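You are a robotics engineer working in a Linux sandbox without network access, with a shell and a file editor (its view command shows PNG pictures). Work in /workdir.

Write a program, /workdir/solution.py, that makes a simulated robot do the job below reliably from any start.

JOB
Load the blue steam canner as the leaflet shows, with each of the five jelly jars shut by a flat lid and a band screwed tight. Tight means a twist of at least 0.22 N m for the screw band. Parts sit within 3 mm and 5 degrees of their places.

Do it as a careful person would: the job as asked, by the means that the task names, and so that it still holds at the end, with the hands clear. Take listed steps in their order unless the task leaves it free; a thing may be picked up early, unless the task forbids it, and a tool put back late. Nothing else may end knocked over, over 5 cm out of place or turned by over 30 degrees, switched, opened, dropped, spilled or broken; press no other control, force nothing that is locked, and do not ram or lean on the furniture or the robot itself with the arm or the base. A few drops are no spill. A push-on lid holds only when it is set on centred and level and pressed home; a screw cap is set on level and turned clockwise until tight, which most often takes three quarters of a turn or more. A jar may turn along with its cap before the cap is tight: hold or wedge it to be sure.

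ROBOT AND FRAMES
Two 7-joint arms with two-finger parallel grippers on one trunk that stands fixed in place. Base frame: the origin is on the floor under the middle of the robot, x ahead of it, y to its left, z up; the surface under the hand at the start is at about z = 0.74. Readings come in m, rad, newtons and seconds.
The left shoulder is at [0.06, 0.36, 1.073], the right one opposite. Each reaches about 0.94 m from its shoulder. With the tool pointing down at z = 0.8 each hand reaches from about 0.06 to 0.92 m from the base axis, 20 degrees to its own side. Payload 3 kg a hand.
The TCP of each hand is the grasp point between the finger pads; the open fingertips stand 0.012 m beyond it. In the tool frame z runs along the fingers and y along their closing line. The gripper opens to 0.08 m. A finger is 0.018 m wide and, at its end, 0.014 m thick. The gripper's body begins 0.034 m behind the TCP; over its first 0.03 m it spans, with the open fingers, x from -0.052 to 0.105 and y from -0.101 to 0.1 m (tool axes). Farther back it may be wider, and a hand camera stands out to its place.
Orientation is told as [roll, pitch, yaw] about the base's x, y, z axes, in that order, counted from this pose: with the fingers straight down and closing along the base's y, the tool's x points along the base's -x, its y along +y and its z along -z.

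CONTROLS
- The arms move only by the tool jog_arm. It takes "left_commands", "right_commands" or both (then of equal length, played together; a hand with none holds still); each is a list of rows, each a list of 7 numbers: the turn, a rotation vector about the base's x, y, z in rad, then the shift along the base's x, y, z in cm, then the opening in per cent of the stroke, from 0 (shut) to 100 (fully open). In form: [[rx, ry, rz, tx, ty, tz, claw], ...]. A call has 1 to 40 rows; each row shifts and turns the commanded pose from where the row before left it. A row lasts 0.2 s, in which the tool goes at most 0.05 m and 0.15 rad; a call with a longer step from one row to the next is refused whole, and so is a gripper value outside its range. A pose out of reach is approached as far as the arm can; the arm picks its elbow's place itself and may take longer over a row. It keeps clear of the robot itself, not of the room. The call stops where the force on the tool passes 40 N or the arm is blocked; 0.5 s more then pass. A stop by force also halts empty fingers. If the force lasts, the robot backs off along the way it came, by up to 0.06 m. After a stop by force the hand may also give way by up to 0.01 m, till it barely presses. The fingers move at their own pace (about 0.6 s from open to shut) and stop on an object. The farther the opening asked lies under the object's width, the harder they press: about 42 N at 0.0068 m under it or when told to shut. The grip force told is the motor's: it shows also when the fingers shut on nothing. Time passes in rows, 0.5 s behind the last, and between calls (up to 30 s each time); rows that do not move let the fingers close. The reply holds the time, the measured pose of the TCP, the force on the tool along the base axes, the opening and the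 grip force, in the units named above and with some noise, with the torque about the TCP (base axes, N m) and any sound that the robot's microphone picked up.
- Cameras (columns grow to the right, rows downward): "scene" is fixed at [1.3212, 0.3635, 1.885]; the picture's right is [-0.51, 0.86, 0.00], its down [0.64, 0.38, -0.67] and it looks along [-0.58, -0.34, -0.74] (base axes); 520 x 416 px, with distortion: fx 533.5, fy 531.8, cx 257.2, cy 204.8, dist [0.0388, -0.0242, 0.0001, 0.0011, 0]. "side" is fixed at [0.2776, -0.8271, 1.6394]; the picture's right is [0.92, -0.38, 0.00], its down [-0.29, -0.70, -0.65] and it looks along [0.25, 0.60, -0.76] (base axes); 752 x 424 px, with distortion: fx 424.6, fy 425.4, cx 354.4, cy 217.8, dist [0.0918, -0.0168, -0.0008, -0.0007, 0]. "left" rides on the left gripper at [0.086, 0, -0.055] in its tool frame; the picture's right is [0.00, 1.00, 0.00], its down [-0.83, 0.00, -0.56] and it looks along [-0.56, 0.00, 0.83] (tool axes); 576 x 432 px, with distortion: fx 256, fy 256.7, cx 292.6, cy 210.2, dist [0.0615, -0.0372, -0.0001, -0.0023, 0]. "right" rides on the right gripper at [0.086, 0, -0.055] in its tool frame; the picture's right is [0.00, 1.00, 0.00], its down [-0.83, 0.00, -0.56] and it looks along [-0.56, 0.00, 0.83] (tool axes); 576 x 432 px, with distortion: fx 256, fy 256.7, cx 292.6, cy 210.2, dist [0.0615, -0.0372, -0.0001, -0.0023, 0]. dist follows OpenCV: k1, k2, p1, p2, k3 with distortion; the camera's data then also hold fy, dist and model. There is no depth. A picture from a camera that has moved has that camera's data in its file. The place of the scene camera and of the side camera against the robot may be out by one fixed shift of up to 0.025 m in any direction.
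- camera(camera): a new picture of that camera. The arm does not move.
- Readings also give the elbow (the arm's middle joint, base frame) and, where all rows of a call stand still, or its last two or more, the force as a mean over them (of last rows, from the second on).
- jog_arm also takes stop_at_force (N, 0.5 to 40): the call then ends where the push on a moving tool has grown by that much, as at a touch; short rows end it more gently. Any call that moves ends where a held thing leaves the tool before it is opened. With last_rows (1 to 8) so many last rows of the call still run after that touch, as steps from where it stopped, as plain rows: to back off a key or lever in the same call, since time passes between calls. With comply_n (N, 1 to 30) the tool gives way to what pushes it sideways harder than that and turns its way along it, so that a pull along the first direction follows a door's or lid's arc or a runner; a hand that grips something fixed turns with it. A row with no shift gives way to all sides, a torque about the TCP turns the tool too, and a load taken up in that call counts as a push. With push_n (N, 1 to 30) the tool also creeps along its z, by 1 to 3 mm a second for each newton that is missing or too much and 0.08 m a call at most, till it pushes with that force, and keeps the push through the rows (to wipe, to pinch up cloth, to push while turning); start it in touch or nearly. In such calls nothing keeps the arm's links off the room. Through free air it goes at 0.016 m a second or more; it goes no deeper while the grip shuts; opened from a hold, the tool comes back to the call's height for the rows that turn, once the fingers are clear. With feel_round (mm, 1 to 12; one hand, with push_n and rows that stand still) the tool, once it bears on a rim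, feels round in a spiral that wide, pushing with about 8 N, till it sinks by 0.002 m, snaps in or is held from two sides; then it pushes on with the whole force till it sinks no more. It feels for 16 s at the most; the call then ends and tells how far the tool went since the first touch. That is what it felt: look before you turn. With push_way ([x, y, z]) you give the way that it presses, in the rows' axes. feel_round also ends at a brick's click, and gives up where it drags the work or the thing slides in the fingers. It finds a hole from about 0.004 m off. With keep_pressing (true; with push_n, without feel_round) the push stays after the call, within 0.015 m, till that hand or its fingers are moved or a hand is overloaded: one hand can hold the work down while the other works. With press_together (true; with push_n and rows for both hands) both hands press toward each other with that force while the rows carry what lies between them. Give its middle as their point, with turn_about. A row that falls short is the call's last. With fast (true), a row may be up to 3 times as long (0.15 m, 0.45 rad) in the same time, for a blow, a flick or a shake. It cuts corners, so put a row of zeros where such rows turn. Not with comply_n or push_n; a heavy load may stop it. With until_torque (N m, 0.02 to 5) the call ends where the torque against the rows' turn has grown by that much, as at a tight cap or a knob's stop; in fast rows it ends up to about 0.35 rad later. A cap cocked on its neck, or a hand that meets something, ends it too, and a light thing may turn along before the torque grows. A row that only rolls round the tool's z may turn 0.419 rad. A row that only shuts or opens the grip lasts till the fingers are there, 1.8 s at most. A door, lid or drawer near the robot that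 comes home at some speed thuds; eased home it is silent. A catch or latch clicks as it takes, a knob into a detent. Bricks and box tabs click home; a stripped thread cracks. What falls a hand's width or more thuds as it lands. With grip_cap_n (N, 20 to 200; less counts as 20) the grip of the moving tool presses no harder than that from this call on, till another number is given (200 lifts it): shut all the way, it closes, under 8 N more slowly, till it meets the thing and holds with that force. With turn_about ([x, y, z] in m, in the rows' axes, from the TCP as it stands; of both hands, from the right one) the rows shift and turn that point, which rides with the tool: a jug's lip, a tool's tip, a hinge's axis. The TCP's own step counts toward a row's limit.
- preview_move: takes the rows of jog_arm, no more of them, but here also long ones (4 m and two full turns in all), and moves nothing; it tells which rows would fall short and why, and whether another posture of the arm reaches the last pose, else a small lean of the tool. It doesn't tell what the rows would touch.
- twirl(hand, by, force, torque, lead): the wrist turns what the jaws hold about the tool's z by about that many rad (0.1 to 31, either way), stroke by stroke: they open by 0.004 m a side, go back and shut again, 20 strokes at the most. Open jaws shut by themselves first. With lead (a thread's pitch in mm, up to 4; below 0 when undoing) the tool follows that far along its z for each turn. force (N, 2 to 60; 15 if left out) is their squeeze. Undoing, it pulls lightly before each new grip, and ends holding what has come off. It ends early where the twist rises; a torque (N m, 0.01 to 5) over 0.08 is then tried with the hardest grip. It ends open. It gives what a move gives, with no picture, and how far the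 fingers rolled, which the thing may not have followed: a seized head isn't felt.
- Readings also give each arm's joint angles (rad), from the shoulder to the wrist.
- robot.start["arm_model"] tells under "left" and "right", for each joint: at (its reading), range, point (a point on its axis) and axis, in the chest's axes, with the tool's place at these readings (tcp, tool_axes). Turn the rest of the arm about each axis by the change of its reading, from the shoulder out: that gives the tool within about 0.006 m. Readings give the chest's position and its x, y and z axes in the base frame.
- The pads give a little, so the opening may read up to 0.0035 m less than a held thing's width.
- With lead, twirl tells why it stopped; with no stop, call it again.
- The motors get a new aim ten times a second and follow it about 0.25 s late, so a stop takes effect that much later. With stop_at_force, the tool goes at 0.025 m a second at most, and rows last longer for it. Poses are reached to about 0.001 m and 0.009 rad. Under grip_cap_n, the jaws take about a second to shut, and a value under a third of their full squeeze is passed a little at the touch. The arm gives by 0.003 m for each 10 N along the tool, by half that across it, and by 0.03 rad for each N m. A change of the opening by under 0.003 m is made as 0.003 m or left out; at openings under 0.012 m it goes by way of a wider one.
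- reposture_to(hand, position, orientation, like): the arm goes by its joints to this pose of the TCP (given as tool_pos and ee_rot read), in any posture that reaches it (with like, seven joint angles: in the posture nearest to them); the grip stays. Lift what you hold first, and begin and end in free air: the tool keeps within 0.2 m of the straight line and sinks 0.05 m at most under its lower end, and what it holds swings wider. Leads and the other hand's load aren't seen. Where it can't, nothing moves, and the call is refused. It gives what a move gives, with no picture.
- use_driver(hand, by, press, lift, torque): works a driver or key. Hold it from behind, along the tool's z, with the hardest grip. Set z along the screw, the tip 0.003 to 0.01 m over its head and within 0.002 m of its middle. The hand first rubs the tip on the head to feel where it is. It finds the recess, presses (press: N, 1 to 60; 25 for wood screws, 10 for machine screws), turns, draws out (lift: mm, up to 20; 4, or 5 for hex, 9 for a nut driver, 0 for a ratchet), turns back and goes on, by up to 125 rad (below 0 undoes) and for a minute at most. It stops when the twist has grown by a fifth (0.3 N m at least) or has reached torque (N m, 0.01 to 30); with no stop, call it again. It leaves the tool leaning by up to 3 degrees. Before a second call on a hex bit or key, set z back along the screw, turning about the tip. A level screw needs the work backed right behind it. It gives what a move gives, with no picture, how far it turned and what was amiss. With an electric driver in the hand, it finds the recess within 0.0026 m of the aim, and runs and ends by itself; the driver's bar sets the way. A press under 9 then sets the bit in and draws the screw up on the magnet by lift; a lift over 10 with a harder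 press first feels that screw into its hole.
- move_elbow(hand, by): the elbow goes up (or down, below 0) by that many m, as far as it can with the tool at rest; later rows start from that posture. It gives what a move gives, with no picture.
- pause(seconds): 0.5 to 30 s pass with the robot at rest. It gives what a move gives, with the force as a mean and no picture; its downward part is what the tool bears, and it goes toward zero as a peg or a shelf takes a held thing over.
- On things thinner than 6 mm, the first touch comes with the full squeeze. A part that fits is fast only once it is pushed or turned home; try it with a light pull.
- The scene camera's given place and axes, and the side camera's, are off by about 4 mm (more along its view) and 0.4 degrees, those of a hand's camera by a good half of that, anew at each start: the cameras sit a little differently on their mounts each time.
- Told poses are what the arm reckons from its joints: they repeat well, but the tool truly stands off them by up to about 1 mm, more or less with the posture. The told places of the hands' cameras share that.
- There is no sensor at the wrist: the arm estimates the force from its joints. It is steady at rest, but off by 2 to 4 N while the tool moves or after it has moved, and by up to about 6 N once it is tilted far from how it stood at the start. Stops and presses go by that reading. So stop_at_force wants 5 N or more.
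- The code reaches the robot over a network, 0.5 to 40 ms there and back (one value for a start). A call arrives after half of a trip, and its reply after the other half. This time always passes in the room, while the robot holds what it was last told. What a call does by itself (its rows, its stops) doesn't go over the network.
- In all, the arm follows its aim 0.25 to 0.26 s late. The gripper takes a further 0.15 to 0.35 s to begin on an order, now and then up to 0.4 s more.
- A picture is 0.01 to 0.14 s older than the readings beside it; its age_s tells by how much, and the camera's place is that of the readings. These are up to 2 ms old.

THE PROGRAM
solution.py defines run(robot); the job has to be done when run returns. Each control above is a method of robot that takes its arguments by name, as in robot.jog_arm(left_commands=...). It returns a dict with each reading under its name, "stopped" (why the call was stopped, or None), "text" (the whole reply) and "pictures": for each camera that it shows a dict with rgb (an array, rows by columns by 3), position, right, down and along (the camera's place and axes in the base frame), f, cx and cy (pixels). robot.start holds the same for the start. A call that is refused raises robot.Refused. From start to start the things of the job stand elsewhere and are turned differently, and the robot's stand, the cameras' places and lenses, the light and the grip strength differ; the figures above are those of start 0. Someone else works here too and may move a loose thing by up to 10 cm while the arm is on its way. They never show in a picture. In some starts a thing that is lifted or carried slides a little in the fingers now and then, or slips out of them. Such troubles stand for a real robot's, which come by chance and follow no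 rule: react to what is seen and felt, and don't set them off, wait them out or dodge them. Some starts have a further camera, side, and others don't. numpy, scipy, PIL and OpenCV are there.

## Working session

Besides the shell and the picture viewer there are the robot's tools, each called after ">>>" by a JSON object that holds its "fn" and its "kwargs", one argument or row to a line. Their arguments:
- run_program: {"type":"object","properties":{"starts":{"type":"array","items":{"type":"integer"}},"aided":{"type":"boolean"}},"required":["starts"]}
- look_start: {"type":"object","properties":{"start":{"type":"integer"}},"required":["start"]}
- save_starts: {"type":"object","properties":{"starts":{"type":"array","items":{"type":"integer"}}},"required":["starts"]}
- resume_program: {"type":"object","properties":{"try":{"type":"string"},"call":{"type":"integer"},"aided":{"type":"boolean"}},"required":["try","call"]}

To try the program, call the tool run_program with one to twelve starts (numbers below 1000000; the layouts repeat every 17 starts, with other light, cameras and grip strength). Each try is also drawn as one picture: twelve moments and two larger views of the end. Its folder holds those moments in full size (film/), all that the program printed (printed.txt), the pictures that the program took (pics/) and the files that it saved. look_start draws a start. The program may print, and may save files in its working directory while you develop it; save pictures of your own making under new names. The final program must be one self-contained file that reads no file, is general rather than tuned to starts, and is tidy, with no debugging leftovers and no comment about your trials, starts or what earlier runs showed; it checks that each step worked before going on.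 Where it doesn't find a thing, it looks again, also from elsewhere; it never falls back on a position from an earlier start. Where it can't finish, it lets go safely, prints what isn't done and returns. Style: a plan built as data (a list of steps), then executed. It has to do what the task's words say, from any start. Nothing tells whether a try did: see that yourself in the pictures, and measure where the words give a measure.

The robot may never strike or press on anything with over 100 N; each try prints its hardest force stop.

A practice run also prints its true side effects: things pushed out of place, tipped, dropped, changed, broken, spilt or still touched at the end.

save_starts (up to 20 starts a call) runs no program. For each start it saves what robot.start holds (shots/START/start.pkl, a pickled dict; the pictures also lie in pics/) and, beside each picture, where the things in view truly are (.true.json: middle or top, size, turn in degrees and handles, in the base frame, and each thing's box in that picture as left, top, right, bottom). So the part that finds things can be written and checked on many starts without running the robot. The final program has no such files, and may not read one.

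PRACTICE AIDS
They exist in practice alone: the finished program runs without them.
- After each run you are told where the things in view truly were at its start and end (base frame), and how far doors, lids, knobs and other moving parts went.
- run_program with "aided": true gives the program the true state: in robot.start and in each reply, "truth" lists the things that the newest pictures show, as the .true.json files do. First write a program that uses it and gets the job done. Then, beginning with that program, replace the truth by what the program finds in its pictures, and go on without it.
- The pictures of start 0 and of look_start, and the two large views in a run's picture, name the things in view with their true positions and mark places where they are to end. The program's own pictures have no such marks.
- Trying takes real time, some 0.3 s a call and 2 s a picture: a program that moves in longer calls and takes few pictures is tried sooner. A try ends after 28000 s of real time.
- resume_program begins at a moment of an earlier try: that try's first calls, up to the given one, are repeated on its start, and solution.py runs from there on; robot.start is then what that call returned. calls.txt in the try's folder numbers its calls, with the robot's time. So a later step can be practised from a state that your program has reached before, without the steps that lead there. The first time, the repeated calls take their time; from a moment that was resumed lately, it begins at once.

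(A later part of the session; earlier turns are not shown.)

>>> {"fn": "run_program", "kwargs": {
  "starts": [500,501,502,503,504,505,506,507,508,509,510,511]
}}

```text
start 500: the program ran to its end; ended at 1562 s after 942 calls; force stops 0; side effects: none; picture: runs/069_start500/film.png
truly, at the start (base frame, m): canner pan middle [0.658, 0.021, 0.759], turned -93.0 degrees; jar rack middle [0.709, -0.357, 0.771], turned -82.0 degrees; small jelly jar middle [0.486, 0.48, 0.769], turned 40.0 degrees; flat sealing lid middle [0.471, -0.117, 0.76], turned -93.0 degrees; small jelly jar middle [0.508, 0.388, 0.769], turned -94.0 degrees; flat sealing lid middle [0.468, -0.18, 0.76], turned -93.0 degrees; small jelly jar middle [0.485, 0.269, 0.769], turned -158.0 degrees; flat sealing lid middle [0.465, -0.243, 0.76], turned -93.0 degrees; small jelly jar middle [0.472, 0.077, 0.769], turned -87.0 degrees; flat sealing lid middle [0.462, -0.306, 0.76], turned -93.0 degrees; small jelly jar middle [0.597, 0.192, 0.769], turned -2.0 degrees; flat sealing lid middle [0.459, -0.369, 0.76], turned -93.0 degrees; glass canner dome middle [0.837, 0.324, 0.787], turned 173.0 degrees; dial thermometer middle [0.779, -0.263, 0.763], turned 82.0 degrees; screw band middle [0.545, -0.13, 0.746], turned -90.0 degrees; screw band middle [0.545, -0.21, 0.746], turned -90.0 degrees
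truly, at the end (base frame, m): canner pan middle [0.658, 0.021, 0.759], turned -93.0 degrees; jar rack middle [0.657, 0.021, 0.775], turned -53.0 degrees; small jelly jar middle [0.678, -0.036, 0.784], turned -65.0 degrees; flat sealing lid middle [0.674, 0.078, 0.813], turned -117.0 degrees; small jelly jar middle [0.718, 0.021, 0.784], turned -148.0 degrees; flat sealing lid middle [0.61, -0.015, 0.813], turned 134.0 degrees; small jelly jar middle [0.607, 0.055, 0.784], turned 3.0 degrees; flat sealing lid middle [0.678, -0.036, 0.813], turned 150.0 degrees; small jelly jar middle [0.674, 0.077, 0.784], turned -118.0 degrees; flat sealing lid middle [0.607, 0.055, 0.813], turned 106.0 degrees; small jelly jar middle [0.61, -0.016, 0.784], turned -41.0 degrees; flat sealing lid middle [0.717, 0.021, 0.813], turned -131.0 degrees; glass canner dome middle [0.658, 0.019, 0.815], turned 119.0 degrees; dial thermometer middle [0.658, 0.018, 0.849], turned -151.0 degrees; screw band middle [0.61, -0.016, 0.81], turned -82.0 degrees; screw band middle [0.607, 0.055, 0.81], turned 139.0 degrees
band 3 on its jar: the right arm was stopped in row 8 (right hand): the held thing left the tool; the commanded pose is now the measured one
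The canner is loaded.

start 501: the program ran to its end; ended at 1804 s after 1049 calls; force stops 0; side effects: none; picture: runs/069_start501/film.png
truly, at the start (base frame, m): canner pan middle [0.71, -0.09, 0.759], turned -90.0 degrees; jar rack middle [0.758, -0.427, 0.771], turned -90.0 degrees; small jelly jar middle [0.551, 0.333, 0.769], turned 127.0 degrees; flat sealing lid middle [0.515, -0.247, 0.76], turned -92.0 degrees; small jelly jar middle [0.528, 0.246, 0.769], turned -71.0 degrees; flat sealing lid middle [0.514, -0.31, 0.76], turned -92.0 degrees; small jelly jar middle [0.554, 0.158, 0.769], turned 36.0 degrees; flat sealing lid middle [0.512, -0.372, 0.76], turned -92.0 degrees; small jelly jar middle [0.501, -0.027, 0.769], turned -81.0 degrees; flat sealing lid middle [0.51, -0.435, 0.76], turned -92.0 degrees; small jelly jar middle [0.721, 0.073, 0.769], turned 145.0 degrees; flat sealing lid middle [0.509, -0.498, 0.76], turned -92.0 degrees; glass canner dome middle [0.806, 0.285, 0.787], turned 150.0 degrees; dial thermometer middle [0.848, -0.283, 0.763], turned 148.0 degrees; screw band middle [0.595, -0.23, 0.746], turned -90.0 degrees; screw band middle [0.592, -0.306, 0.746], turned -87.0 degrees
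truly, at the end (base frame, m): canner pan middle [0.71, -0.09, 0.759], turned -90.0 degrees; jar rack middle [0.71, -0.09, 0.775], turned -39.0 degrees; small jelly jar middle [0.743, -0.14, 0.784], turned -12.0 degrees; flat sealing lid middle [0.715, -0.029, 0.813], turned 141.0 degrees; small jelly jar middle [0.655, -0.068, 0.784], turned 121.0 degrees; flat sealing lid middle [0.672, -0.136, 0.813], turned 140.0 degrees; small jelly jar middle [0.714, -0.029, 0.784], turned 27.0 degrees; flat sealing lid middle [0.656, -0.068, 0.813], turned 140.0 degrees; small jelly jar middle [0.672, -0.136, 0.784], turned -86.0 degrees; flat sealing lid middle [0.743, -0.139, 0.813], turned 131.0 degrees; small jelly jar middle [0.769, -0.073, 0.784], turned 97.0 degrees; flat sealing lid middle [0.768, -0.073, 0.813], turned -119.0 degrees; glass canner dome middle [0.711, -0.091, 0.815], turned 144.0 degrees; dial thermometer middle [0.711, -0.091, 0.849], turned 52.0 degrees; screw band middle [0.655, -0.068, 0.81], turned -76.0 degrees; screw band middle [0.672, -0.136, 0.81], turned -138.0 degrees
jar 2 into the rack: the left arm was stopped in row 4 (left hand): the held thing left the tool; the commanded pose is now the measured one
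jar 2 into the rack: the jar isn't where it was
The canner is loaded.

start 502: the program ran to its end; ended at 1708 s after 1031 calls; force stops 1, the hardest at 40 N; side effects: none; picture: runs/069_start502/film.png
truly, at the start (base frame, m): canner pan middle [0.748, 0.064, 0.759], turned -93.0 degrees; jar rack middle [0.753, -0.354, 0.771], turned -173.0 degrees; small jelly jar middle [0.653, 0.488, 0.769], turned -62.0 degrees; flat sealing lid middle [0.504, -0.055, 0.76], turned -87.0 degrees; small jelly jar middle [0.669, 0.378, 0.769], turned -86.0 degrees; flat sealing lid middle [0.507, -0.118, 0.76], turned -87.0 degrees; small jelly jar middle [0.536, 0.387, 0.769], turned 24.0 degrees; flat sealing lid middle [0.509, -0.181, 0.76], turned -87.0 degrees; small jelly jar middle [0.511, 0.195, 0.769], turned -52.0 degrees; flat sealing lid middle [0.512, -0.244, 0.76], turned -87.0 degrees; small jelly jar middle [0.615, 0.238, 0.769], turned -88.0 degrees; flat sealing lid middle [0.515, -0.307, 0.76], turned -87.0 degrees; glass canner dome middle [0.852, 0.404, 0.787], turned 19.0 degrees; dial thermometer middle [0.793, -0.218, 0.763], turned 178.0 degrees; screw band middle [0.588, -0.058, 0.746], turned -89.0 degrees; screw band middle [0.594, -0.165, 0.746], turned -107.0 degrees
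truly, at the end (base frame, m): canner pan middle [0.748, 0.062, 0.759], turned -93.0 degrees; jar rack middle [0.751, 0.061, 0.775], turned -141.0 degrees; small jelly jar middle [0.712, 0.107, 0.784], turned -5.0 degrees; flat sealing lid middle [0.755, 0.0, 0.813], turned -119.0 degrees; small jelly jar middle [0.755, 0.0, 0.784], turned -166.0 degrees; flat sealing lid middle [0.784, 0.111, 0.813], turned 165.0 degrees; small jelly jar middle [0.809, 0.045, 0.784], turned -31.0 degrees; flat sealing lid middle [0.712, 0.107, 0.813], turned -158.0 degrees; small jelly jar middle [0.783, 0.111, 0.784], turned -170.0 degrees; flat sealing lid middle [0.809, 0.045, 0.813], turned 93.0 degrees; small jelly jar middle [0.694, 0.038, 0.784], turned -66.0 degrees; flat sealing lid middle [0.694, 0.038, 0.813], turned 136.0 degrees; glass canner dome middle [0.748, 0.063, 0.815], turned -59.0 degrees; dial thermometer middle [0.748, 0.063, 0.849], turned 170.0 degrees; screw band middle [0.694, 0.038, 0.81], turned 154.0 degrees; screw band middle [0.783, 0.111, 0.81], turned 83.0 degrees
band 2 tight: the right arm was stopped in row 3 (right hand): the held thing left the tool; the commanded pose is now the measured one
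The canner is loaded.

start 503: the program ran to its end; ended at 3102 s after 1576 calls; force stops 0; side effects: none; picture: runs/069_start503/film.png
truly, at the start (base frame, m): canner pan middle [0.613, -0.033, 0.759], turned -88.0 degrees; jar rack middle [0.72, -0.455, 0.771], turned -76.0 degrees; small jelly jar middle [0.461, 0.397, 0.769], turned -19.0 degrees; flat sealing lid middle [0.408, -0.162, 0.76], turned -93.0 degrees; small jelly jar middle [0.457, 0.314, 0.769], turned 116.0 degrees; flat sealing lid middle [0.405, -0.225, 0.76], turned -93.0 degrees; small jelly jar middle [0.468, 0.217, 0.769], turned -97.0 degrees; flat sealing lid middle [0.401, -0.288, 0.76], turned -93.0 degrees; small jelly jar middle [0.44, 0.023, 0.769], turned 175.0 degrees; flat sealing lid middle [0.398, -0.351, 0.76], turned -93.0 degrees; small jelly jar middle [0.631, 0.136, 0.769], turned -73.0 degrees; flat sealing lid middle [0.394, -0.413, 0.76], turned -93.0 degrees; glass canner dome middle [0.648, 0.322, 0.787], turned -106.0 degrees; dial thermometer middle [0.727, -0.341, 0.763], turned 88.0 degrees; screw band middle [0.497, -0.192, 0.746], turned -91.0 degrees; screw band middle [0.495, -0.26, 0.746], turned -90.0 degrees
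truly, at the end (base frame, m): canner pan middle [0.613, -0.033, 0.759], turned -88.0 degrees; jar rack middle [0.612, -0.034, 0.775], turned -35.0 degrees; small jelly jar middle [0.647, -0.082, 0.784], turned -104.0 degrees; flat sealing lid middle [0.669, -0.014, 0.813], turned -17.0 degrees; small jelly jar middle [0.555, -0.015, 0.784], turned -71.0 degrees; flat sealing lid middle [0.576, -0.083, 0.813], turned -73.0 degrees; small jelly jar middle [0.669, -0.014, 0.784], turned 5.0 degrees; flat sealing lid middle [0.556, -0.015, 0.813], turned 122.0 degrees; small jelly jar middle [0.61, 0.026, 0.784], turned 95.0 degrees; flat sealing lid middle [0.647, -0.082, 0.813], turned -132.0 degrees; small jelly jar middle [0.576, -0.084, 0.784], turned 132.0 degrees; flat sealing lid middle [0.61, 0.026, 0.813], turned 179.0 degrees; glass canner dome middle [0.613, -0.034, 0.815], turned -136.0 degrees; dial thermometer middle [0.613, -0.035, 0.849], turned -112.0 degrees; screw band middle [0.669, -0.014, 0.81], turned 101.0 degrees; screw band middle [0.576, -0.084, 0.81], turned -154.0 degrees
lid 4 on its jar: the right arm was stopped in row 7 (right hand): the held thing left the tool; the commanded pose is now the measured one
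lid 4 on its jar: the lid isn't properly between the fingers
lid 4 on its jar: the lid isn't properly between the fingers
lid 4 on its jar: the lid isn't properly between the fingers
lid 4 on its jar: the lid is moving
lid 5 on its jar: the right hand has no room or reach there
lid 5 on its jar: the lid isn't properly between the fingers
lid 5 on its jar: the right hand has no room or reach there
lid 5 on its jar: the right hand has no room or reach there
lid 5 on its jar: the right hand has no room or reach there
lid 5 on its jar: the right hand has no room or reach there
lid 5 on its jar: the right hand has no room or reach there
lid 5 on its jar: the right hand has no room or reach there
lid 5 on its jar: the lid isn't where it was
lid 5 on its jar: the right hand has no room or reach there
band 3 tight: the right arm was stopped in row 5 (right hand): the held thing left the tool; the commanded pose is now the measured one
band 4 on its jar: the band isn't where it was
The canner is loaded.

start 504: the program ran to its end; ended at 1555 s after 944 calls; force stops 0; side effects: none; picture: runs/069_start504/film.png
truly, at the start (base frame, m): canner pan middle [0.68, 0.057, 0.759], turned -87.0 degrees; jar rack middle [0.715, -0.284, 0.771], turned -86.0 degrees; small jelly jar middle [0.477, 0.345, 0.769], turned 76.0 degrees; flat sealing lid middle [0.473, -0.094, 0.76], turned -90.0 degrees; small jelly jar middle [0.578, 0.404, 0.769], turned -101.0 degrees; flat sealing lid middle [0.473, -0.157, 0.76], turned -90.0 degrees; small jelly jar middle [0.571, 0.332, 0.769], turned 1.0 degrees; flat sealing lid middle [0.473, -0.22, 0.76], turned -90.0 degrees; small jelly jar middle [0.491, 0.144, 0.769], turned -133.0 degrees; flat sealing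 lid middle [0.473, -0.283, 0.76], turned -90.0 degrees; small jelly jar middle [0.682, 0.244, 0.769], turned 86.0 degrees; flat sealing lid middle [0.473, -0.346, 0.76], turned -90.0 degrees; glass canner dome middle [0.788, 0.461, 0.787], turned 74.0 degrees; dial thermometer middle [0.754, -0.044, 0.763], turned -47.0 degrees; screw band middle [0.507, 0.053, 0.746], turned 176.0 degrees; screw band middle [0.548, -0.167, 0.746], turned -95.0 degrees
truly, at the end (base frame, m): canner pan middle [0.68, 0.057, 0.759], turned -87.0 degrees; jar rack middle [0.679, 0.057, 0.775], turned -106.0 degrees; small jelly jar middle [0.735, 0.077, 0.784], turned -61.0 degrees; flat sealing lid middle [0.645, 0.009, 0.813], turned -159.0 degrees; small jelly jar middle [0.621, 0.074, 0.784], turned 171.0 degrees; flat sealing lid middle [0.715, 0.009, 0.813], turned 106.0 degrees; small jelly jar middle [0.645, 0.008, 0.784], turned -113.0 degrees; flat sealing lid middle [0.62, 0.074, 0.813], turned 100.0 degrees; small jelly jar middle [0.715, 0.008, 0.784], turned 41.0 degrees; flat sealing lid middle [0.735, 0.077, 0.813], turned -58.0 degrees; small jelly jar middle [0.678, 0.116, 0.784], turned 13.0 degrees; flat sealing lid middle [0.678, 0.116, 0.813], turned -128.0 degrees; glass canner dome middle [0.68, 0.056, 0.815], turned 37.0 degrees; dial thermometer middle [0.68, 0.056, 0.849], turned 97.0 degrees; screw band middle [0.678, 0.116, 0.81], turned 162.0 degrees; screw band middle [0.715, 0.008, 0.81], turned 136.0 degrees
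The canner is loaded.

start 505: the program ran to its end; ended at 783 s after 328 calls; force stops 0; side effects: none; picture: runs/069_start505/film.png
truly, at the start (base frame, m): canner pan middle [0.76, -0.14, 0.759], turned -90.0 degrees; jar rack middle [0.871, -0.561, 0.771], turned 162.0 degrees; small jelly jar middle [0.557, 0.311, 0.769], turned 179.0 degrees; flat sealing lid middle [0.543, -0.207, 0.76], turned -89.0 degrees; small jelly jar middle [0.573, 0.181, 0.769], turned -62.0 degrees; flat sealing lid middle [0.544, -0.27, 0.76], turned -89.0 degrees; small jelly jar middle [0.685, 0.014, 0.769], turned -88.0 degrees; flat sealing lid middle [0.546, -0.333, 0.76], turned -89.0 degrees; small jelly jar middle [0.564, -0.054, 0.769], turned -78.0 degrees; flat sealing lid middle [0.547, -0.396, 0.76], turned -89.0 degrees; small jelly jar middle [0.814, 0.013, 0.769], turned -176.0 degrees; flat sealing lid middle [0.548, -0.459, 0.76], turned -89.0 degrees; glass canner dome middle [0.814, 0.219, 0.787], turned -162.0 degrees; dial thermometer middle [0.742, -0.395, 0.763], turned 43.0 degrees; screw band middle [0.631, -0.289, 0.746], turned -95.0 degrees; screw band middle [0.645, -0.36, 0.746], turned -90.0 degrees
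truly, at the end (base frame, m): canner pan middle [0.76, -0.14, 0.759], turned -90.0 degrees; jar rack middle [0.905, -0.599, 0.771], turned 164.0 degrees; small jelly jar middle [0.557, 0.311, 0.769], turned 179.0 degrees; flat sealing lid middle [0.543, -0.207, 0.76], turned -89.0 degrees; small jelly jar middle [0.573, 0.181, 0.769], turned -62.0 degrees; flat sealing lid middle [0.544, -0.27, 0.76], turned -89.0 degrees; small jelly jar middle [0.685, 0.014, 0.769], turned -88.0 degrees; flat sealing lid middle [0.546, -0.333, 0.76], turned -89.0 degrees; small jelly jar middle [0.564, -0.054, 0.769], turned -78.0 degrees; flat sealing lid middle [0.547, -0.396, 0.76], turned -89.0 degrees; small jelly jar middle [0.814, 0.013, 0.769], turned -176.0 degrees; flat sealing lid middle [0.548, -0.459, 0.76], turned -89.0 degrees; glass canner dome middle [0.814, 0.219, 0.787], turned -162.0 degrees; dial thermometer middle [0.742, -0.395, 0.763], turned 43.0 degrees; screw band middle [0.631, -0.289, 0.746], turned -95.0 degrees; screw band middle [0.645, -0.36, 0.746], turned -90.0 degrees
rack into the pan: the rack isn't where it was
rack into the pan: the right hand has no room or reach there
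rack into the pan: the right hand has no room or reach there
rack into the pan: the right hand has no room or reach there
rack into the pan: the right hand has no room or reach there
rack into the pan: the right hand has no room or reach there
rack into the pan: the right hand has no room or reach there
rack into the pan: the right hand has no room or reach there
rack into the pan: the right hand has no room or reach there
rack into the pan: the right hand has no room or reach there
rack into the pan: the right hand has no room or reach there
rack into the pan: the right hand has no room or reach there
Not done: rack into the pan, check the left camera, jar 1 into the rack, jar 2 into the rack, jar 3 into the rack, jar 4 into the rack, jar 5 into the rack, lid 1 on its jar, lid 2 on its jar, lid 3 on its jar, lid 4 on its jar, lid 5 on its jar, band 1 on its jar, band 1 screwed down, band 1 tight, band 2 on its jar, band 2 screwed down, band 2 tight, band 3 on its jar, band 3 screwed down, band 3 tight, band 4 on its jar, band 4 screwed down, band 4 tight, band 5 on its jar, band 5 screwed down, band 5 tight, rack in the pan's middle, dome on the pan, thermometer into the dome.

start 506: the program ran to its end; ended at 3637 s after 1751 calls; force stops 0; side effects: none; picture: runs/069_start506/film.png
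truly, at the start (base frame, m): canner pan middle [0.591, -0.089, 0.759], turned -90.0 degrees; jar rack middle [0.699, -0.524, 0.771], turned 89.0 degrees; small jelly jar middle [0.422, 0.346, 0.769], turned 20.0 degrees; flat sealing lid middle [0.397, -0.224, 0.76], turned -86.0 degrees; small jelly jar middle [0.43, 0.237, 0.769], turned -150.0 degrees; flat sealing lid middle [0.402, -0.286, 0.76], turned -86.0 degrees; small jelly jar middle [0.402, 0.152, 0.769], turned -85.0 degrees; flat sealing lid middle [0.407, -0.349, 0.76], turned -86.0 degrees; small jelly jar middle [0.407, -0.073, 0.769], turned -86.0 degrees; flat sealing lid middle [0.411, -0.412, 0.76], turned -86.0 degrees; small jelly jar middle [0.631, 0.117, 0.769], turned -1.0 degrees; flat sealing lid middle [0.416, -0.475, 0.76], turned -86.0 degrees; glass canner dome middle [0.634, 0.315, 0.787], turned 161.0 degrees; dial thermometer middle [0.767, -0.163, 0.752], turned 3.0 degrees; screw band middle [0.495, -0.23, 0.746], turned -90.0 degrees; screw band middle [0.577, -0.346, 0.746], turned -120.0 degrees
truly, at the end (base frame, m): canner pan middle [0.591, -0.089, 0.759], turned -90.0 degrees; jar rack middle [0.592, -0.089, 0.775], turned 129.0 degrees; small jelly jar middle [0.643, -0.122, 0.784], turned -43.0 degrees; flat sealing lid middle [0.638, -0.051, 0.813], turned 143.0 degrees; small jelly jar middle [0.531, -0.093, 0.784], turned -149.0 degrees; flat sealing lid middle [0.57, -0.033, 0.813], turned -101.0 degrees; small jelly jar middle [0.637, -0.051, 0.784], turned -169.0 degrees; flat sealing lid middle [0.531, -0.094, 0.813], turned 167.0 degrees; small jelly jar middle [0.576, -0.148, 0.784], turned -110.0 degrees; flat sealing lid middle [0.576, -0.147,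 0.813], turned -111.0 degrees; small jelly jar middle [0.57, -0.034, 0.784], turned -44.0 degrees; flat sealing lid middle [0.642, -0.123, 0.813], turned 161.0 degrees; glass canner dome middle [0.592, -0.089, 0.815], turned 125.0 degrees; dial thermometer middle [0.767, -0.163, 0.752], turned 3.0 degrees; screw band middle [0.576, -0.148, 0.81], turned -61.0 degrees; screw band middle [0.643, -0.122, 0.81], turned -140.0 degrees
thermometer into the dome: the right hand has no room or reach there
thermometer into the dome: the hand met something on its way to the thermometer
thermometer into the dome: the thermometer isn't in view
thermometer into the dome: the thermometer isn't in view
thermometer into the dome: the thermometer isn't in view
thermometer into the dome: the thermometer isn't in view
thermometer into the dome: the thermometer isn't in view
thermometer into the dome: the thermometer isn't in view
thermometer into the dome: the thermometer isn't in view
thermometer into the dome: the right hand has no room or reach there
thermometer into the dome: the thermometer isn't in view
thermometer into the dome: the right hand has no room or reach there
Not done: thermometer into the dome.

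start 507: the program ran to its end; ended at 1729 s after 942 calls; force stops 0; side effects: none; picture: runs/069_start507/film.png
truly, at the start (base frame, m): canner pan middle [0.752, -0.041, 0.759], turned -94.0 degrees; jar rack middle [0.768, -0.485, 0.771], turned 62.0 degrees; small jelly jar middle [0.522, 0.449, 0.769], turned -102.0 degrees; flat sealing lid middle [0.508, -0.198, 0.76], turned -92.0 degrees; small jelly jar middle [0.645, 0.244, 0.769], turned -165.0 degrees; flat sealing lid middle [0.506, -0.261, 0.76], turned -92.0 degrees; small jelly jar middle [0.521, 0.215, 0.769], turned 76.0 degrees; flat sealing lid middle [0.503, -0.324, 0.76], turned -92.0 degrees; small jelly jar middle [0.54, 0.017, 0.769], turned 178.0 degrees; flat sealing lid middle [0.501, -0.387, 0.76], turned -92.0 degrees; small jelly jar middle [0.595, 0.13, 0.769], turned -104.0 degrees; flat sealing lid middle [0.499, -0.45, 0.76], turned -92.0 degrees; glass canner dome middle [0.907, 0.315, 0.787], turned -28.0 degrees; dial thermometer middle [0.891, -0.309, 0.763], turned 133.0 degrees; screw band middle [0.526, -0.113, 0.746], turned -65.0 degrees; screw band middle [0.592, -0.221, 0.746], turned 100.0 degrees
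truly, at the end (base frame, m): canner pan middle [0.753, -0.041, 0.759], turned -94.0 degrees; jar rack middle [0.753, -0.041, 0.775], turned -176.0 degrees; small jelly jar middle [0.791, -0.087, 0.784], turned 154.0 degrees; flat sealing lid middle [0.749, 0.018, 0.813], turned 0.0 degrees; small jelly jar middle [0.694, -0.026, 0.784], turned -173.0 degrees; flat sealing lid middle [0.694, -0.026, 0.813], turned 88.0 degrees; small jelly jar middle [0.722, -0.093, 0.784], turned -54.0 degrees; flat sealing lid middle [0.721, -0.092, 0.813], turned -88.0 degrees; small jelly jar middle [0.809, -0.018, 0.784], turned -166.0 degrees; flat sealing lid middle [0.81, -0.018, 0.813], turned -66.0 degrees; small jelly jar middle [0.749, 0.018, 0.784], turned 59.0 degrees; flat sealing lid middle [0.791, -0.087, 0.813], turned -91.0 degrees; glass canner dome middle [0.752, -0.041, 0.815], turned -100.0 degrees; dial thermometer middle [0.752, -0.041, 0.849], turned 62.0 degrees; screw band middle [0.809, -0.018, 0.81], turned 137.0 degrees; screw band middle [0.791, -0.087, 0.81], turned -56.0 degrees
The canner is loaded.

start 508: the program ran to its end; ended at 1732 s after 1028 calls; force stops 0; side effects: none; picture: runs/069_start508/film.png
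truly, at the start (base frame, m): canner pan middle [0.694, 0.02, 0.759], turned -90.0 degrees; jar rack middle [0.767, -0.353, 0.771], turned -94.0 degrees; small jelly jar middle [0.634, 0.388, 0.769], turned -103.0 degrees; flat sealing lid middle [0.521, -0.145, 0.76], turned -91.0 degrees; small jelly jar middle [0.533, 0.44, 0.769], turned -13.0 degrees; flat sealing lid middle [0.52, -0.208, 0.76], turned -91.0 degrees; small jelly jar middle [0.613, 0.298, 0.769], turned -24.0 degrees; flat sealing lid middle [0.518, -0.271, 0.76], turned -91.0 degrees; small jelly jar middle [0.51, 0.168, 0.769], turned -70.0 degrees; flat sealing lid middle [0.517, -0.334, 0.76], turned -91.0 degrees; small jelly jar middle [0.597, 0.207, 0.769], turned -158.0 degrees; flat sealing lid middle [0.515, -0.397, 0.76], turned -91.0 degrees; glass canner dome middle [0.872, 0.387, 0.787], turned -70.0 degrees; dial thermometer middle [0.56, -0.044, 0.763], turned 154.0 degrees; screw band middle [0.595, -0.13, 0.746], turned -90.0 degrees; screw band middle [0.595, -0.21, 0.746], turned -90.0 degrees
truly, at the end (base frame, m): canner pan middle [0.694, 0.021, 0.759], turned -90.0 degrees; jar rack middle [0.695, 0.022, 0.775], turned 0.0 degrees; small jelly jar middle [0.731, 0.07, 0.784], turned -69.0 degrees; flat sealing lid middle [0.638, 0.004, 0.813], turned -58.0 degrees; small jelly jar middle [0.753, 0.003, 0.784], turned -10.0 degrees; flat sealing lid middle [0.659, 0.072, 0.813], turned 146.0 degrees; small jelly jar middle [0.66, 0.072, 0.784], turned -94.0 degrees; flat sealing lid middle [0.696, -0.038, 0.813], turned -169.0 degrees; small jelly jar middle [0.637, 0.004, 0.784], turned -65.0 degrees; flat sealing lid middle [0.731, 0.07, 0.813], turned -135.0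 degrees; small jelly jar middle [0.695, -0.038, 0.784], turned -153.0 degrees; flat sealing lid middle [0.753, 0.002, 0.813], turned -29.0 degrees; glass canner dome middle [0.695, 0.02, 0.815], turned -117.0 degrees; dial thermometer middle [0.695, 0.02, 0.849], turned 164.0 degrees; screw band middle [0.753, 0.003, 0.81], turned -4.0 degrees; screw band middle [0.637, 0.004, 0.81], turned -110.0 degrees
rack into the pan: the rack isn't where it was
The canner is loaded.

start 509: the program ran to its end; ended at 1424 s after 866 calls; force stops 0; side effects: none; picture: runs/069_start509/film.png
truly, at the start (base frame, m): canner pan middle [0.583, -0.022, 0.759], turned -88.0 degrees; jar rack middle [0.653, -0.452, 0.771], turned 178.0 degrees; small jelly jar middle [0.539, 0.27, 0.769], turned 28.0 degrees; flat sealing lid middle [0.401, -0.131, 0.76], turned -89.0 degrees; small jelly jar middle [0.411, 0.297, 0.769], turned -147.0 degrees; flat sealing lid middle [0.402, -0.194, 0.76], turned -89.0 degrees; small jelly jar middle [0.407, 0.165, 0.769], turned -88.0 degrees; flat sealing lid middle [0.404, -0.257, 0.76], turned -89.0 degrees; small jelly jar middle [0.395, -0.022, 0.769], turned 62.0 degrees; flat sealing lid middle [0.405, -0.32, 0.76], turned -89.0 degrees; small jelly jar middle [0.639, 0.156, 0.769], turned -93.0 degrees; flat sealing lid middle [0.406, -0.383, 0.76], turned -89.0 degrees; glass canner dome middle [0.717, 0.355, 0.787], turned -15.0 degrees; dial thermometer middle [0.739, -0.298, 0.763], turned -176.0 degrees; screw band middle [0.495, -0.18, 0.746], turned -90.0 degrees; screw band middle [0.512, -0.248, 0.746], turned -90.0 degrees
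truly, at the end (base frame, m): canner pan middle [0.584, -0.022, 0.759], turned -88.0 degrees; jar rack middle [0.585, -0.023, 0.775], turned -140.0 degrees; small jelly jar middle [0.589, -0.083, 0.784], turned -40.0 degrees; flat sealing lid middle [0.616, 0.027, 0.813], turned -65.0 degrees; small jelly jar middle [0.644, -0.037, 0.784], turned -166.0 degrees; flat sealing lid middle [0.546, 0.024, 0.813], turned 169.0 degrees; small jelly jar middle [0.546, 0.024, 0.784], turned -123.0 degrees; flat sealing lid middle [0.589, -0.084, 0.813], turned -111.0 degrees; small jelly jar middle [0.529, -0.046, 0.784], turned 61.0 degrees; flat sealing lid middle [0.53, -0.046, 0.813], turned 140.0 degrees; small jelly jar middle [0.616, 0.027, 0.784], turned -129.0 degrees; flat sealing lid middle [0.644, -0.037, 0.813], turned -24.0 degrees; glass canner dome middle [0.584, -0.022, 0.815], turned -51.0 degrees; dial thermometer middle [0.584, -0.022, 0.849], turned 87.0 degrees; screw band middle [0.644, -0.037, 0.81], turned -89.0 degrees; screw band middle [0.616, 0.027, 0.81], turned -90.0 degrees
The canner is loaded.

start 510: the program ran to its end; ended at 1556 s after 944 calls; force stops 0; side effects: none; picture: runs/069_start510/film.png
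truly, at the start (base frame, m): canner pan middle [0.608, -0.138, 0.759], turned -89.0 degrees; jar rack middle [0.646, -0.521, 0.771], turned -168.0 degrees; small jelly jar middle [0.412, 0.363, 0.769], turned -88.0 degrees; flat sealing lid middle [0.407, -0.259, 0.76], turned -93.0 degrees; small jelly jar middle [0.399, 0.278, 0.769], turned -5.0 degrees; flat sealing lid middle [0.404, -0.322, 0.76], turned -93.0 degrees; small jelly jar middle [0.462, 0.051, 0.769], turned -67.0 degrees; flat sealing lid middle [0.401, -0.385, 0.76], turned -93.0 degrees; small jelly jar middle [0.422, -0.073, 0.769], turned -3.0 degrees; flat sealing lid middle [0.399, -0.448, 0.76], turned -93.0 degrees; small jelly jar middle [0.538, 0.025, 0.769], turned -93.0 degrees; flat sealing lid middle [0.396, -0.511, 0.76], turned -93.0 degrees; glass canner dome middle [0.65, 0.179, 0.787], turned 5.0 degrees; dial thermometer middle [0.662, -0.328, 0.763], turned 0.0 degrees; screw band middle [0.496, -0.287, 0.746], turned -86.0 degrees; screw band middle [0.502, -0.366, 0.746], turned -88.0 degrees
truly, at the end (base frame, m): canner pan middle [0.609, -0.139, 0.759], turned -90.0 degrees; jar rack middle [0.609, -0.139, 0.775], turned -133.0 degrees; small jelly jar middle [0.621, -0.199, 0.784], turned -163.0 degrees; flat sealing lid middle [0.634, -0.085, 0.813], turned -151.0 degrees; small jelly jar middle [0.556, -0.169, 0.784], turned 177.0 degrees; flat sealing lid middle [0.564, -0.099, 0.813], turned -110.0 degrees; small jelly jar middle [0.564, -0.098, 0.784], turned -104.0 degrees; flat sealing lid middle [0.556, -0.169, 0.813], turned 124.0 degrees; small jelly jar middle [0.668, -0.147, 0.784], turned -112.0 degrees; flat sealing lid middle [0.62, -0.2, 0.813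], turned -116.0 degrees; small jelly jar middle [0.634, -0.085, 0.784], turned -133.0 degrees; flat sealing lid middle [0.669, -0.147, 0.813], turned 140.0 degrees; glass canner dome middle [0.61, -0.14, 0.815], turned -19.0 degrees; dial thermometer middle [0.609, -0.14, 0.849], turned 67.0 degrees; screw band middle [0.668, -0.147, 0.81], turned -98.0 degrees; screw band middle [0.564, -0.098, 0.81], turned -87.0 degrees
The canner is loaded.

start 511: the program ran to its end; ended at 1706 s after 1031 calls; force stops 0; side effects: none; picture: runs/069_start511/film.png
truly, at the start (base frame, m): canner pan middle [0.727, -0.069, 0.759], turned -87.0 degrees; jar rack middle [0.831, -0.478, 0.771], turned -169.0 degrees; small jelly jar middle [0.553, 0.4, 0.769], turned -177.0 degrees; flat sealing lid middle [0.519, -0.249, 0.76], turned -95.0 degrees; small jelly jar middle [0.526, 0.303, 0.769], turned -171.0 degrees; flat sealing lid middle [0.513, -0.311, 0.76], turned -95.0 degrees; small jelly jar middle [0.56, 0.209, 0.769], turned -75.0 degrees; flat sealing lid middle [0.507, -0.374, 0.76], turned -95.0 degrees; small jelly jar middle [0.477, 0.066, 0.769], turned 28.0 degrees; flat sealing lid middle [0.502, -0.437, 0.76], turned -95.0 degrees; small jelly jar middle [0.758, 0.121, 0.769], turned 35.0 degrees; flat sealing lid middle [0.496, -0.5, 0.76], turned -95.0 degrees; glass canner dome middle [0.769, 0.334, 0.787], turned 133.0 degrees; dial thermometer middle [0.6, -0.068, 0.763], turned 175.0 degrees; screw band middle [0.563, -0.128, 0.746], turned -83.0 degrees; screw band middle [0.603, -0.291, 0.746], turned -105.0 degrees
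truly, at the end (base frame, m): canner pan middle [0.727, -0.069, 0.759], turned -88.0 degrees; jar rack middle [0.728, -0.068, 0.775], turned -131.0 degrees; small jelly jar middle [0.741, -0.127, 0.784], turned -178.0 degrees; flat sealing lid middle [0.741, -0.127, 0.813], turned -99.0 degrees; small jelly jar middle [0.752, -0.012, 0.784], turned 160.0 degrees; flat sealing lid middle [0.676, -0.099, 0.813], turned 129.0 degrees; small jelly jar middle [0.676, -0.099, 0.784], turned -122.0 degrees; flat sealing lid middle [0.788, -0.073, 0.813], turned 156.0 degrees; small jelly jar middle [0.788, -0.073, 0.784], turned -22.0 degrees; flat sealing lid middle [0.682, -0.03, 0.813], turned 151.0 degrees; small jelly jar middle [0.683, -0.03, 0.784], turned -13.0 degrees; flat sealing lid middle [0.751, -0.013, 0.813], turned 144.0 degrees; glass canner dome middle [0.727, -0.07, 0.815], turned 108.0 degrees; dial thermometer middle [0.728, -0.07, 0.849], turned 31.0 degrees; screw band middle [0.676, -0.099, 0.81], turned -122.0 degrees; screw band middle [0.741, -0.127, 0.81], turned -98.0 degrees
band 5 tight: the right arm was stopped in row 5 (right hand): the held thing left the tool; the commanded pose is now the measured one
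band 5 tight: the right arm was stopped in row 3 (right hand): the held thing left the tool; the commanded pose is now the measured one
The canner is loaded.
```

```bash
cd /workdir; ls; ls dev; wc -l dev/*.py | tail -30; md5sum solution.py dev/final_v3.py; cat dev/build.sh
```

```text
dev
pics
runs
shots
solution.py
start0
v
armdata.py
base.py
build.sh
cache_009_start1_left.pkl
cache_009_start1_right.pkl
cache_009_start2_left.pkl
cache_009_start2_right.pkl
cache_009_start3_left.pkl
cache_009_start3_right.pkl
cache_009_start4_left.pkl
cache_009_start4_right.pkl
cache_009_start6_left.pkl
cache_009_start6_right.pkl
cache_009_start9_left.pkl
cache_009_start9_right.pkl
cache_011_start17_left.pkl
cache_011_start17_right.pkl
cache_011_start18_right.pkl
cache_011_start19_left.pkl
cache_011_start19_right.pkl
cache_011_start20_left.pkl
cache_011_start20_right.pkl
cache_011_start21_left.pkl
cache_011_start21_right.pkl
cache_011_start22_left.pkl
cache_011_start22_right.pkl
cache_011_start23_left.pkl
cache_011_start23_right.pkl
cache_011_start26_left.pkl
cache_011_start26_right.pkl
cache_011_start28_left.pkl
cache_011_start28_right.pkl
cache_011_start30_left.pkl
cache_011_start30_right.pkl
cache_011_start31_left.pkl
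cache_011_start31_right.pkl
cache_011_start32_left.pkl
cache_011_start32_right.pkl
cal011.pkl
col.pkl
consts.py
consts_v7.py
debug.py
dv.py
ed.py
ends.py
exp10.py
final_v1.py
final_v2.py
final_v3.py
find.py
find_v2.py
find_v7.py
fits.py
head.py
job.py
job_v1.py
job_v10.py
job_v11.py
job_v2.py
job_v3.py
job_v4.py
job_v5.py
job_v6.py
job_v7.py
job_v8.py
job_v9.py
kin.py
lg
lib.py
motion.py
motion_old.py
motion_v4.py
motion_v6.py
motion_v8.py
o0
o1
off.py
pl.py
plan.py
pp.py
pr.sh
sm
t1.py
t10.py
t11.py
t12.py
t13.py
t14.py
t15.py
t16.py
t17.py
t18.py
t19.py
t2.py
t20.py
t21.py
t22.py
t23.py
t24.py
t25.py
t26.py
t27.py
t28.py
t29.py
t3.py
t30.py
t31.py
t32.py
t33.py
t34.py
t35.py
t36.py
t37.py
t38.py
t39.py
t4.py
t40.py
t41.py
t42.py
t43.py
t44.py
t45.py
t46.py
t5.py
t6.py
t7.py
t8.py
t9.py
view.py
view_v11.py
x1.py
x10.py
x11.py
x12.py
x13.py
x14.py
x15.py
x2.py
x2band.py
x2jar.py
x3.py
x4.py
x5.py
x6.py
x7.py
x8.py
x9.py
xdrop.py
xdrop2.py
     8 dev/t44.py
     4 dev/t45.py
    12 dev/t46.py
    13 dev/t5.py
    12 dev/t6.py
    15 dev/t7.py
    15 dev/t8.py
    14 dev/t9.py
    90 dev/view.py
    89 dev/view_v11.py
    33 dev/x1.py
    12 dev/x10.py
    39 dev/x11.py
    12 dev/x12.py
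    31 dev/x13.py
    44 dev/x14.py
    20 dev/x15.py
    10 dev/x2.py
     9 dev/x2band.py
    10 dev/x2jar.py
    28 dev/x3.py
    22 dev/x4.py
    12 dev/x5.py
     7 dev/x6.py
    20 dev/x7.py
     6 dev/x8.py
    14 dev/x9.py
    22 dev/xdrop.py
    22 dev/xdrop2.py
 16323 total
57511ab2077dc3ce7f6a5f999fcdae6d  solution.py
57511ab2077dc3ce7f6a5f999fcdae6d  dev/final_v3.py
#!/bin/bash
# build.sh [debug [extra.py | RUN CALL [COUNT]]]
cd /workdir/dev
{ cat head.py consts.py; echo; cat view.py; echo; cat find.py motion.py job.py plan.py
  [ "$1" = debug ] && cat debug.py
  if [ -n "$3" ]; then echo "def run(robot): resume(robot, '$2', $3, ${4:-99})"; elif [ -n "$2" ]; then cat $2; fi; } > ../solution.py
python3 -c "import ast;ast.parse(open('/workdir/solution.py').read())" && wc -l ../solution.py
```

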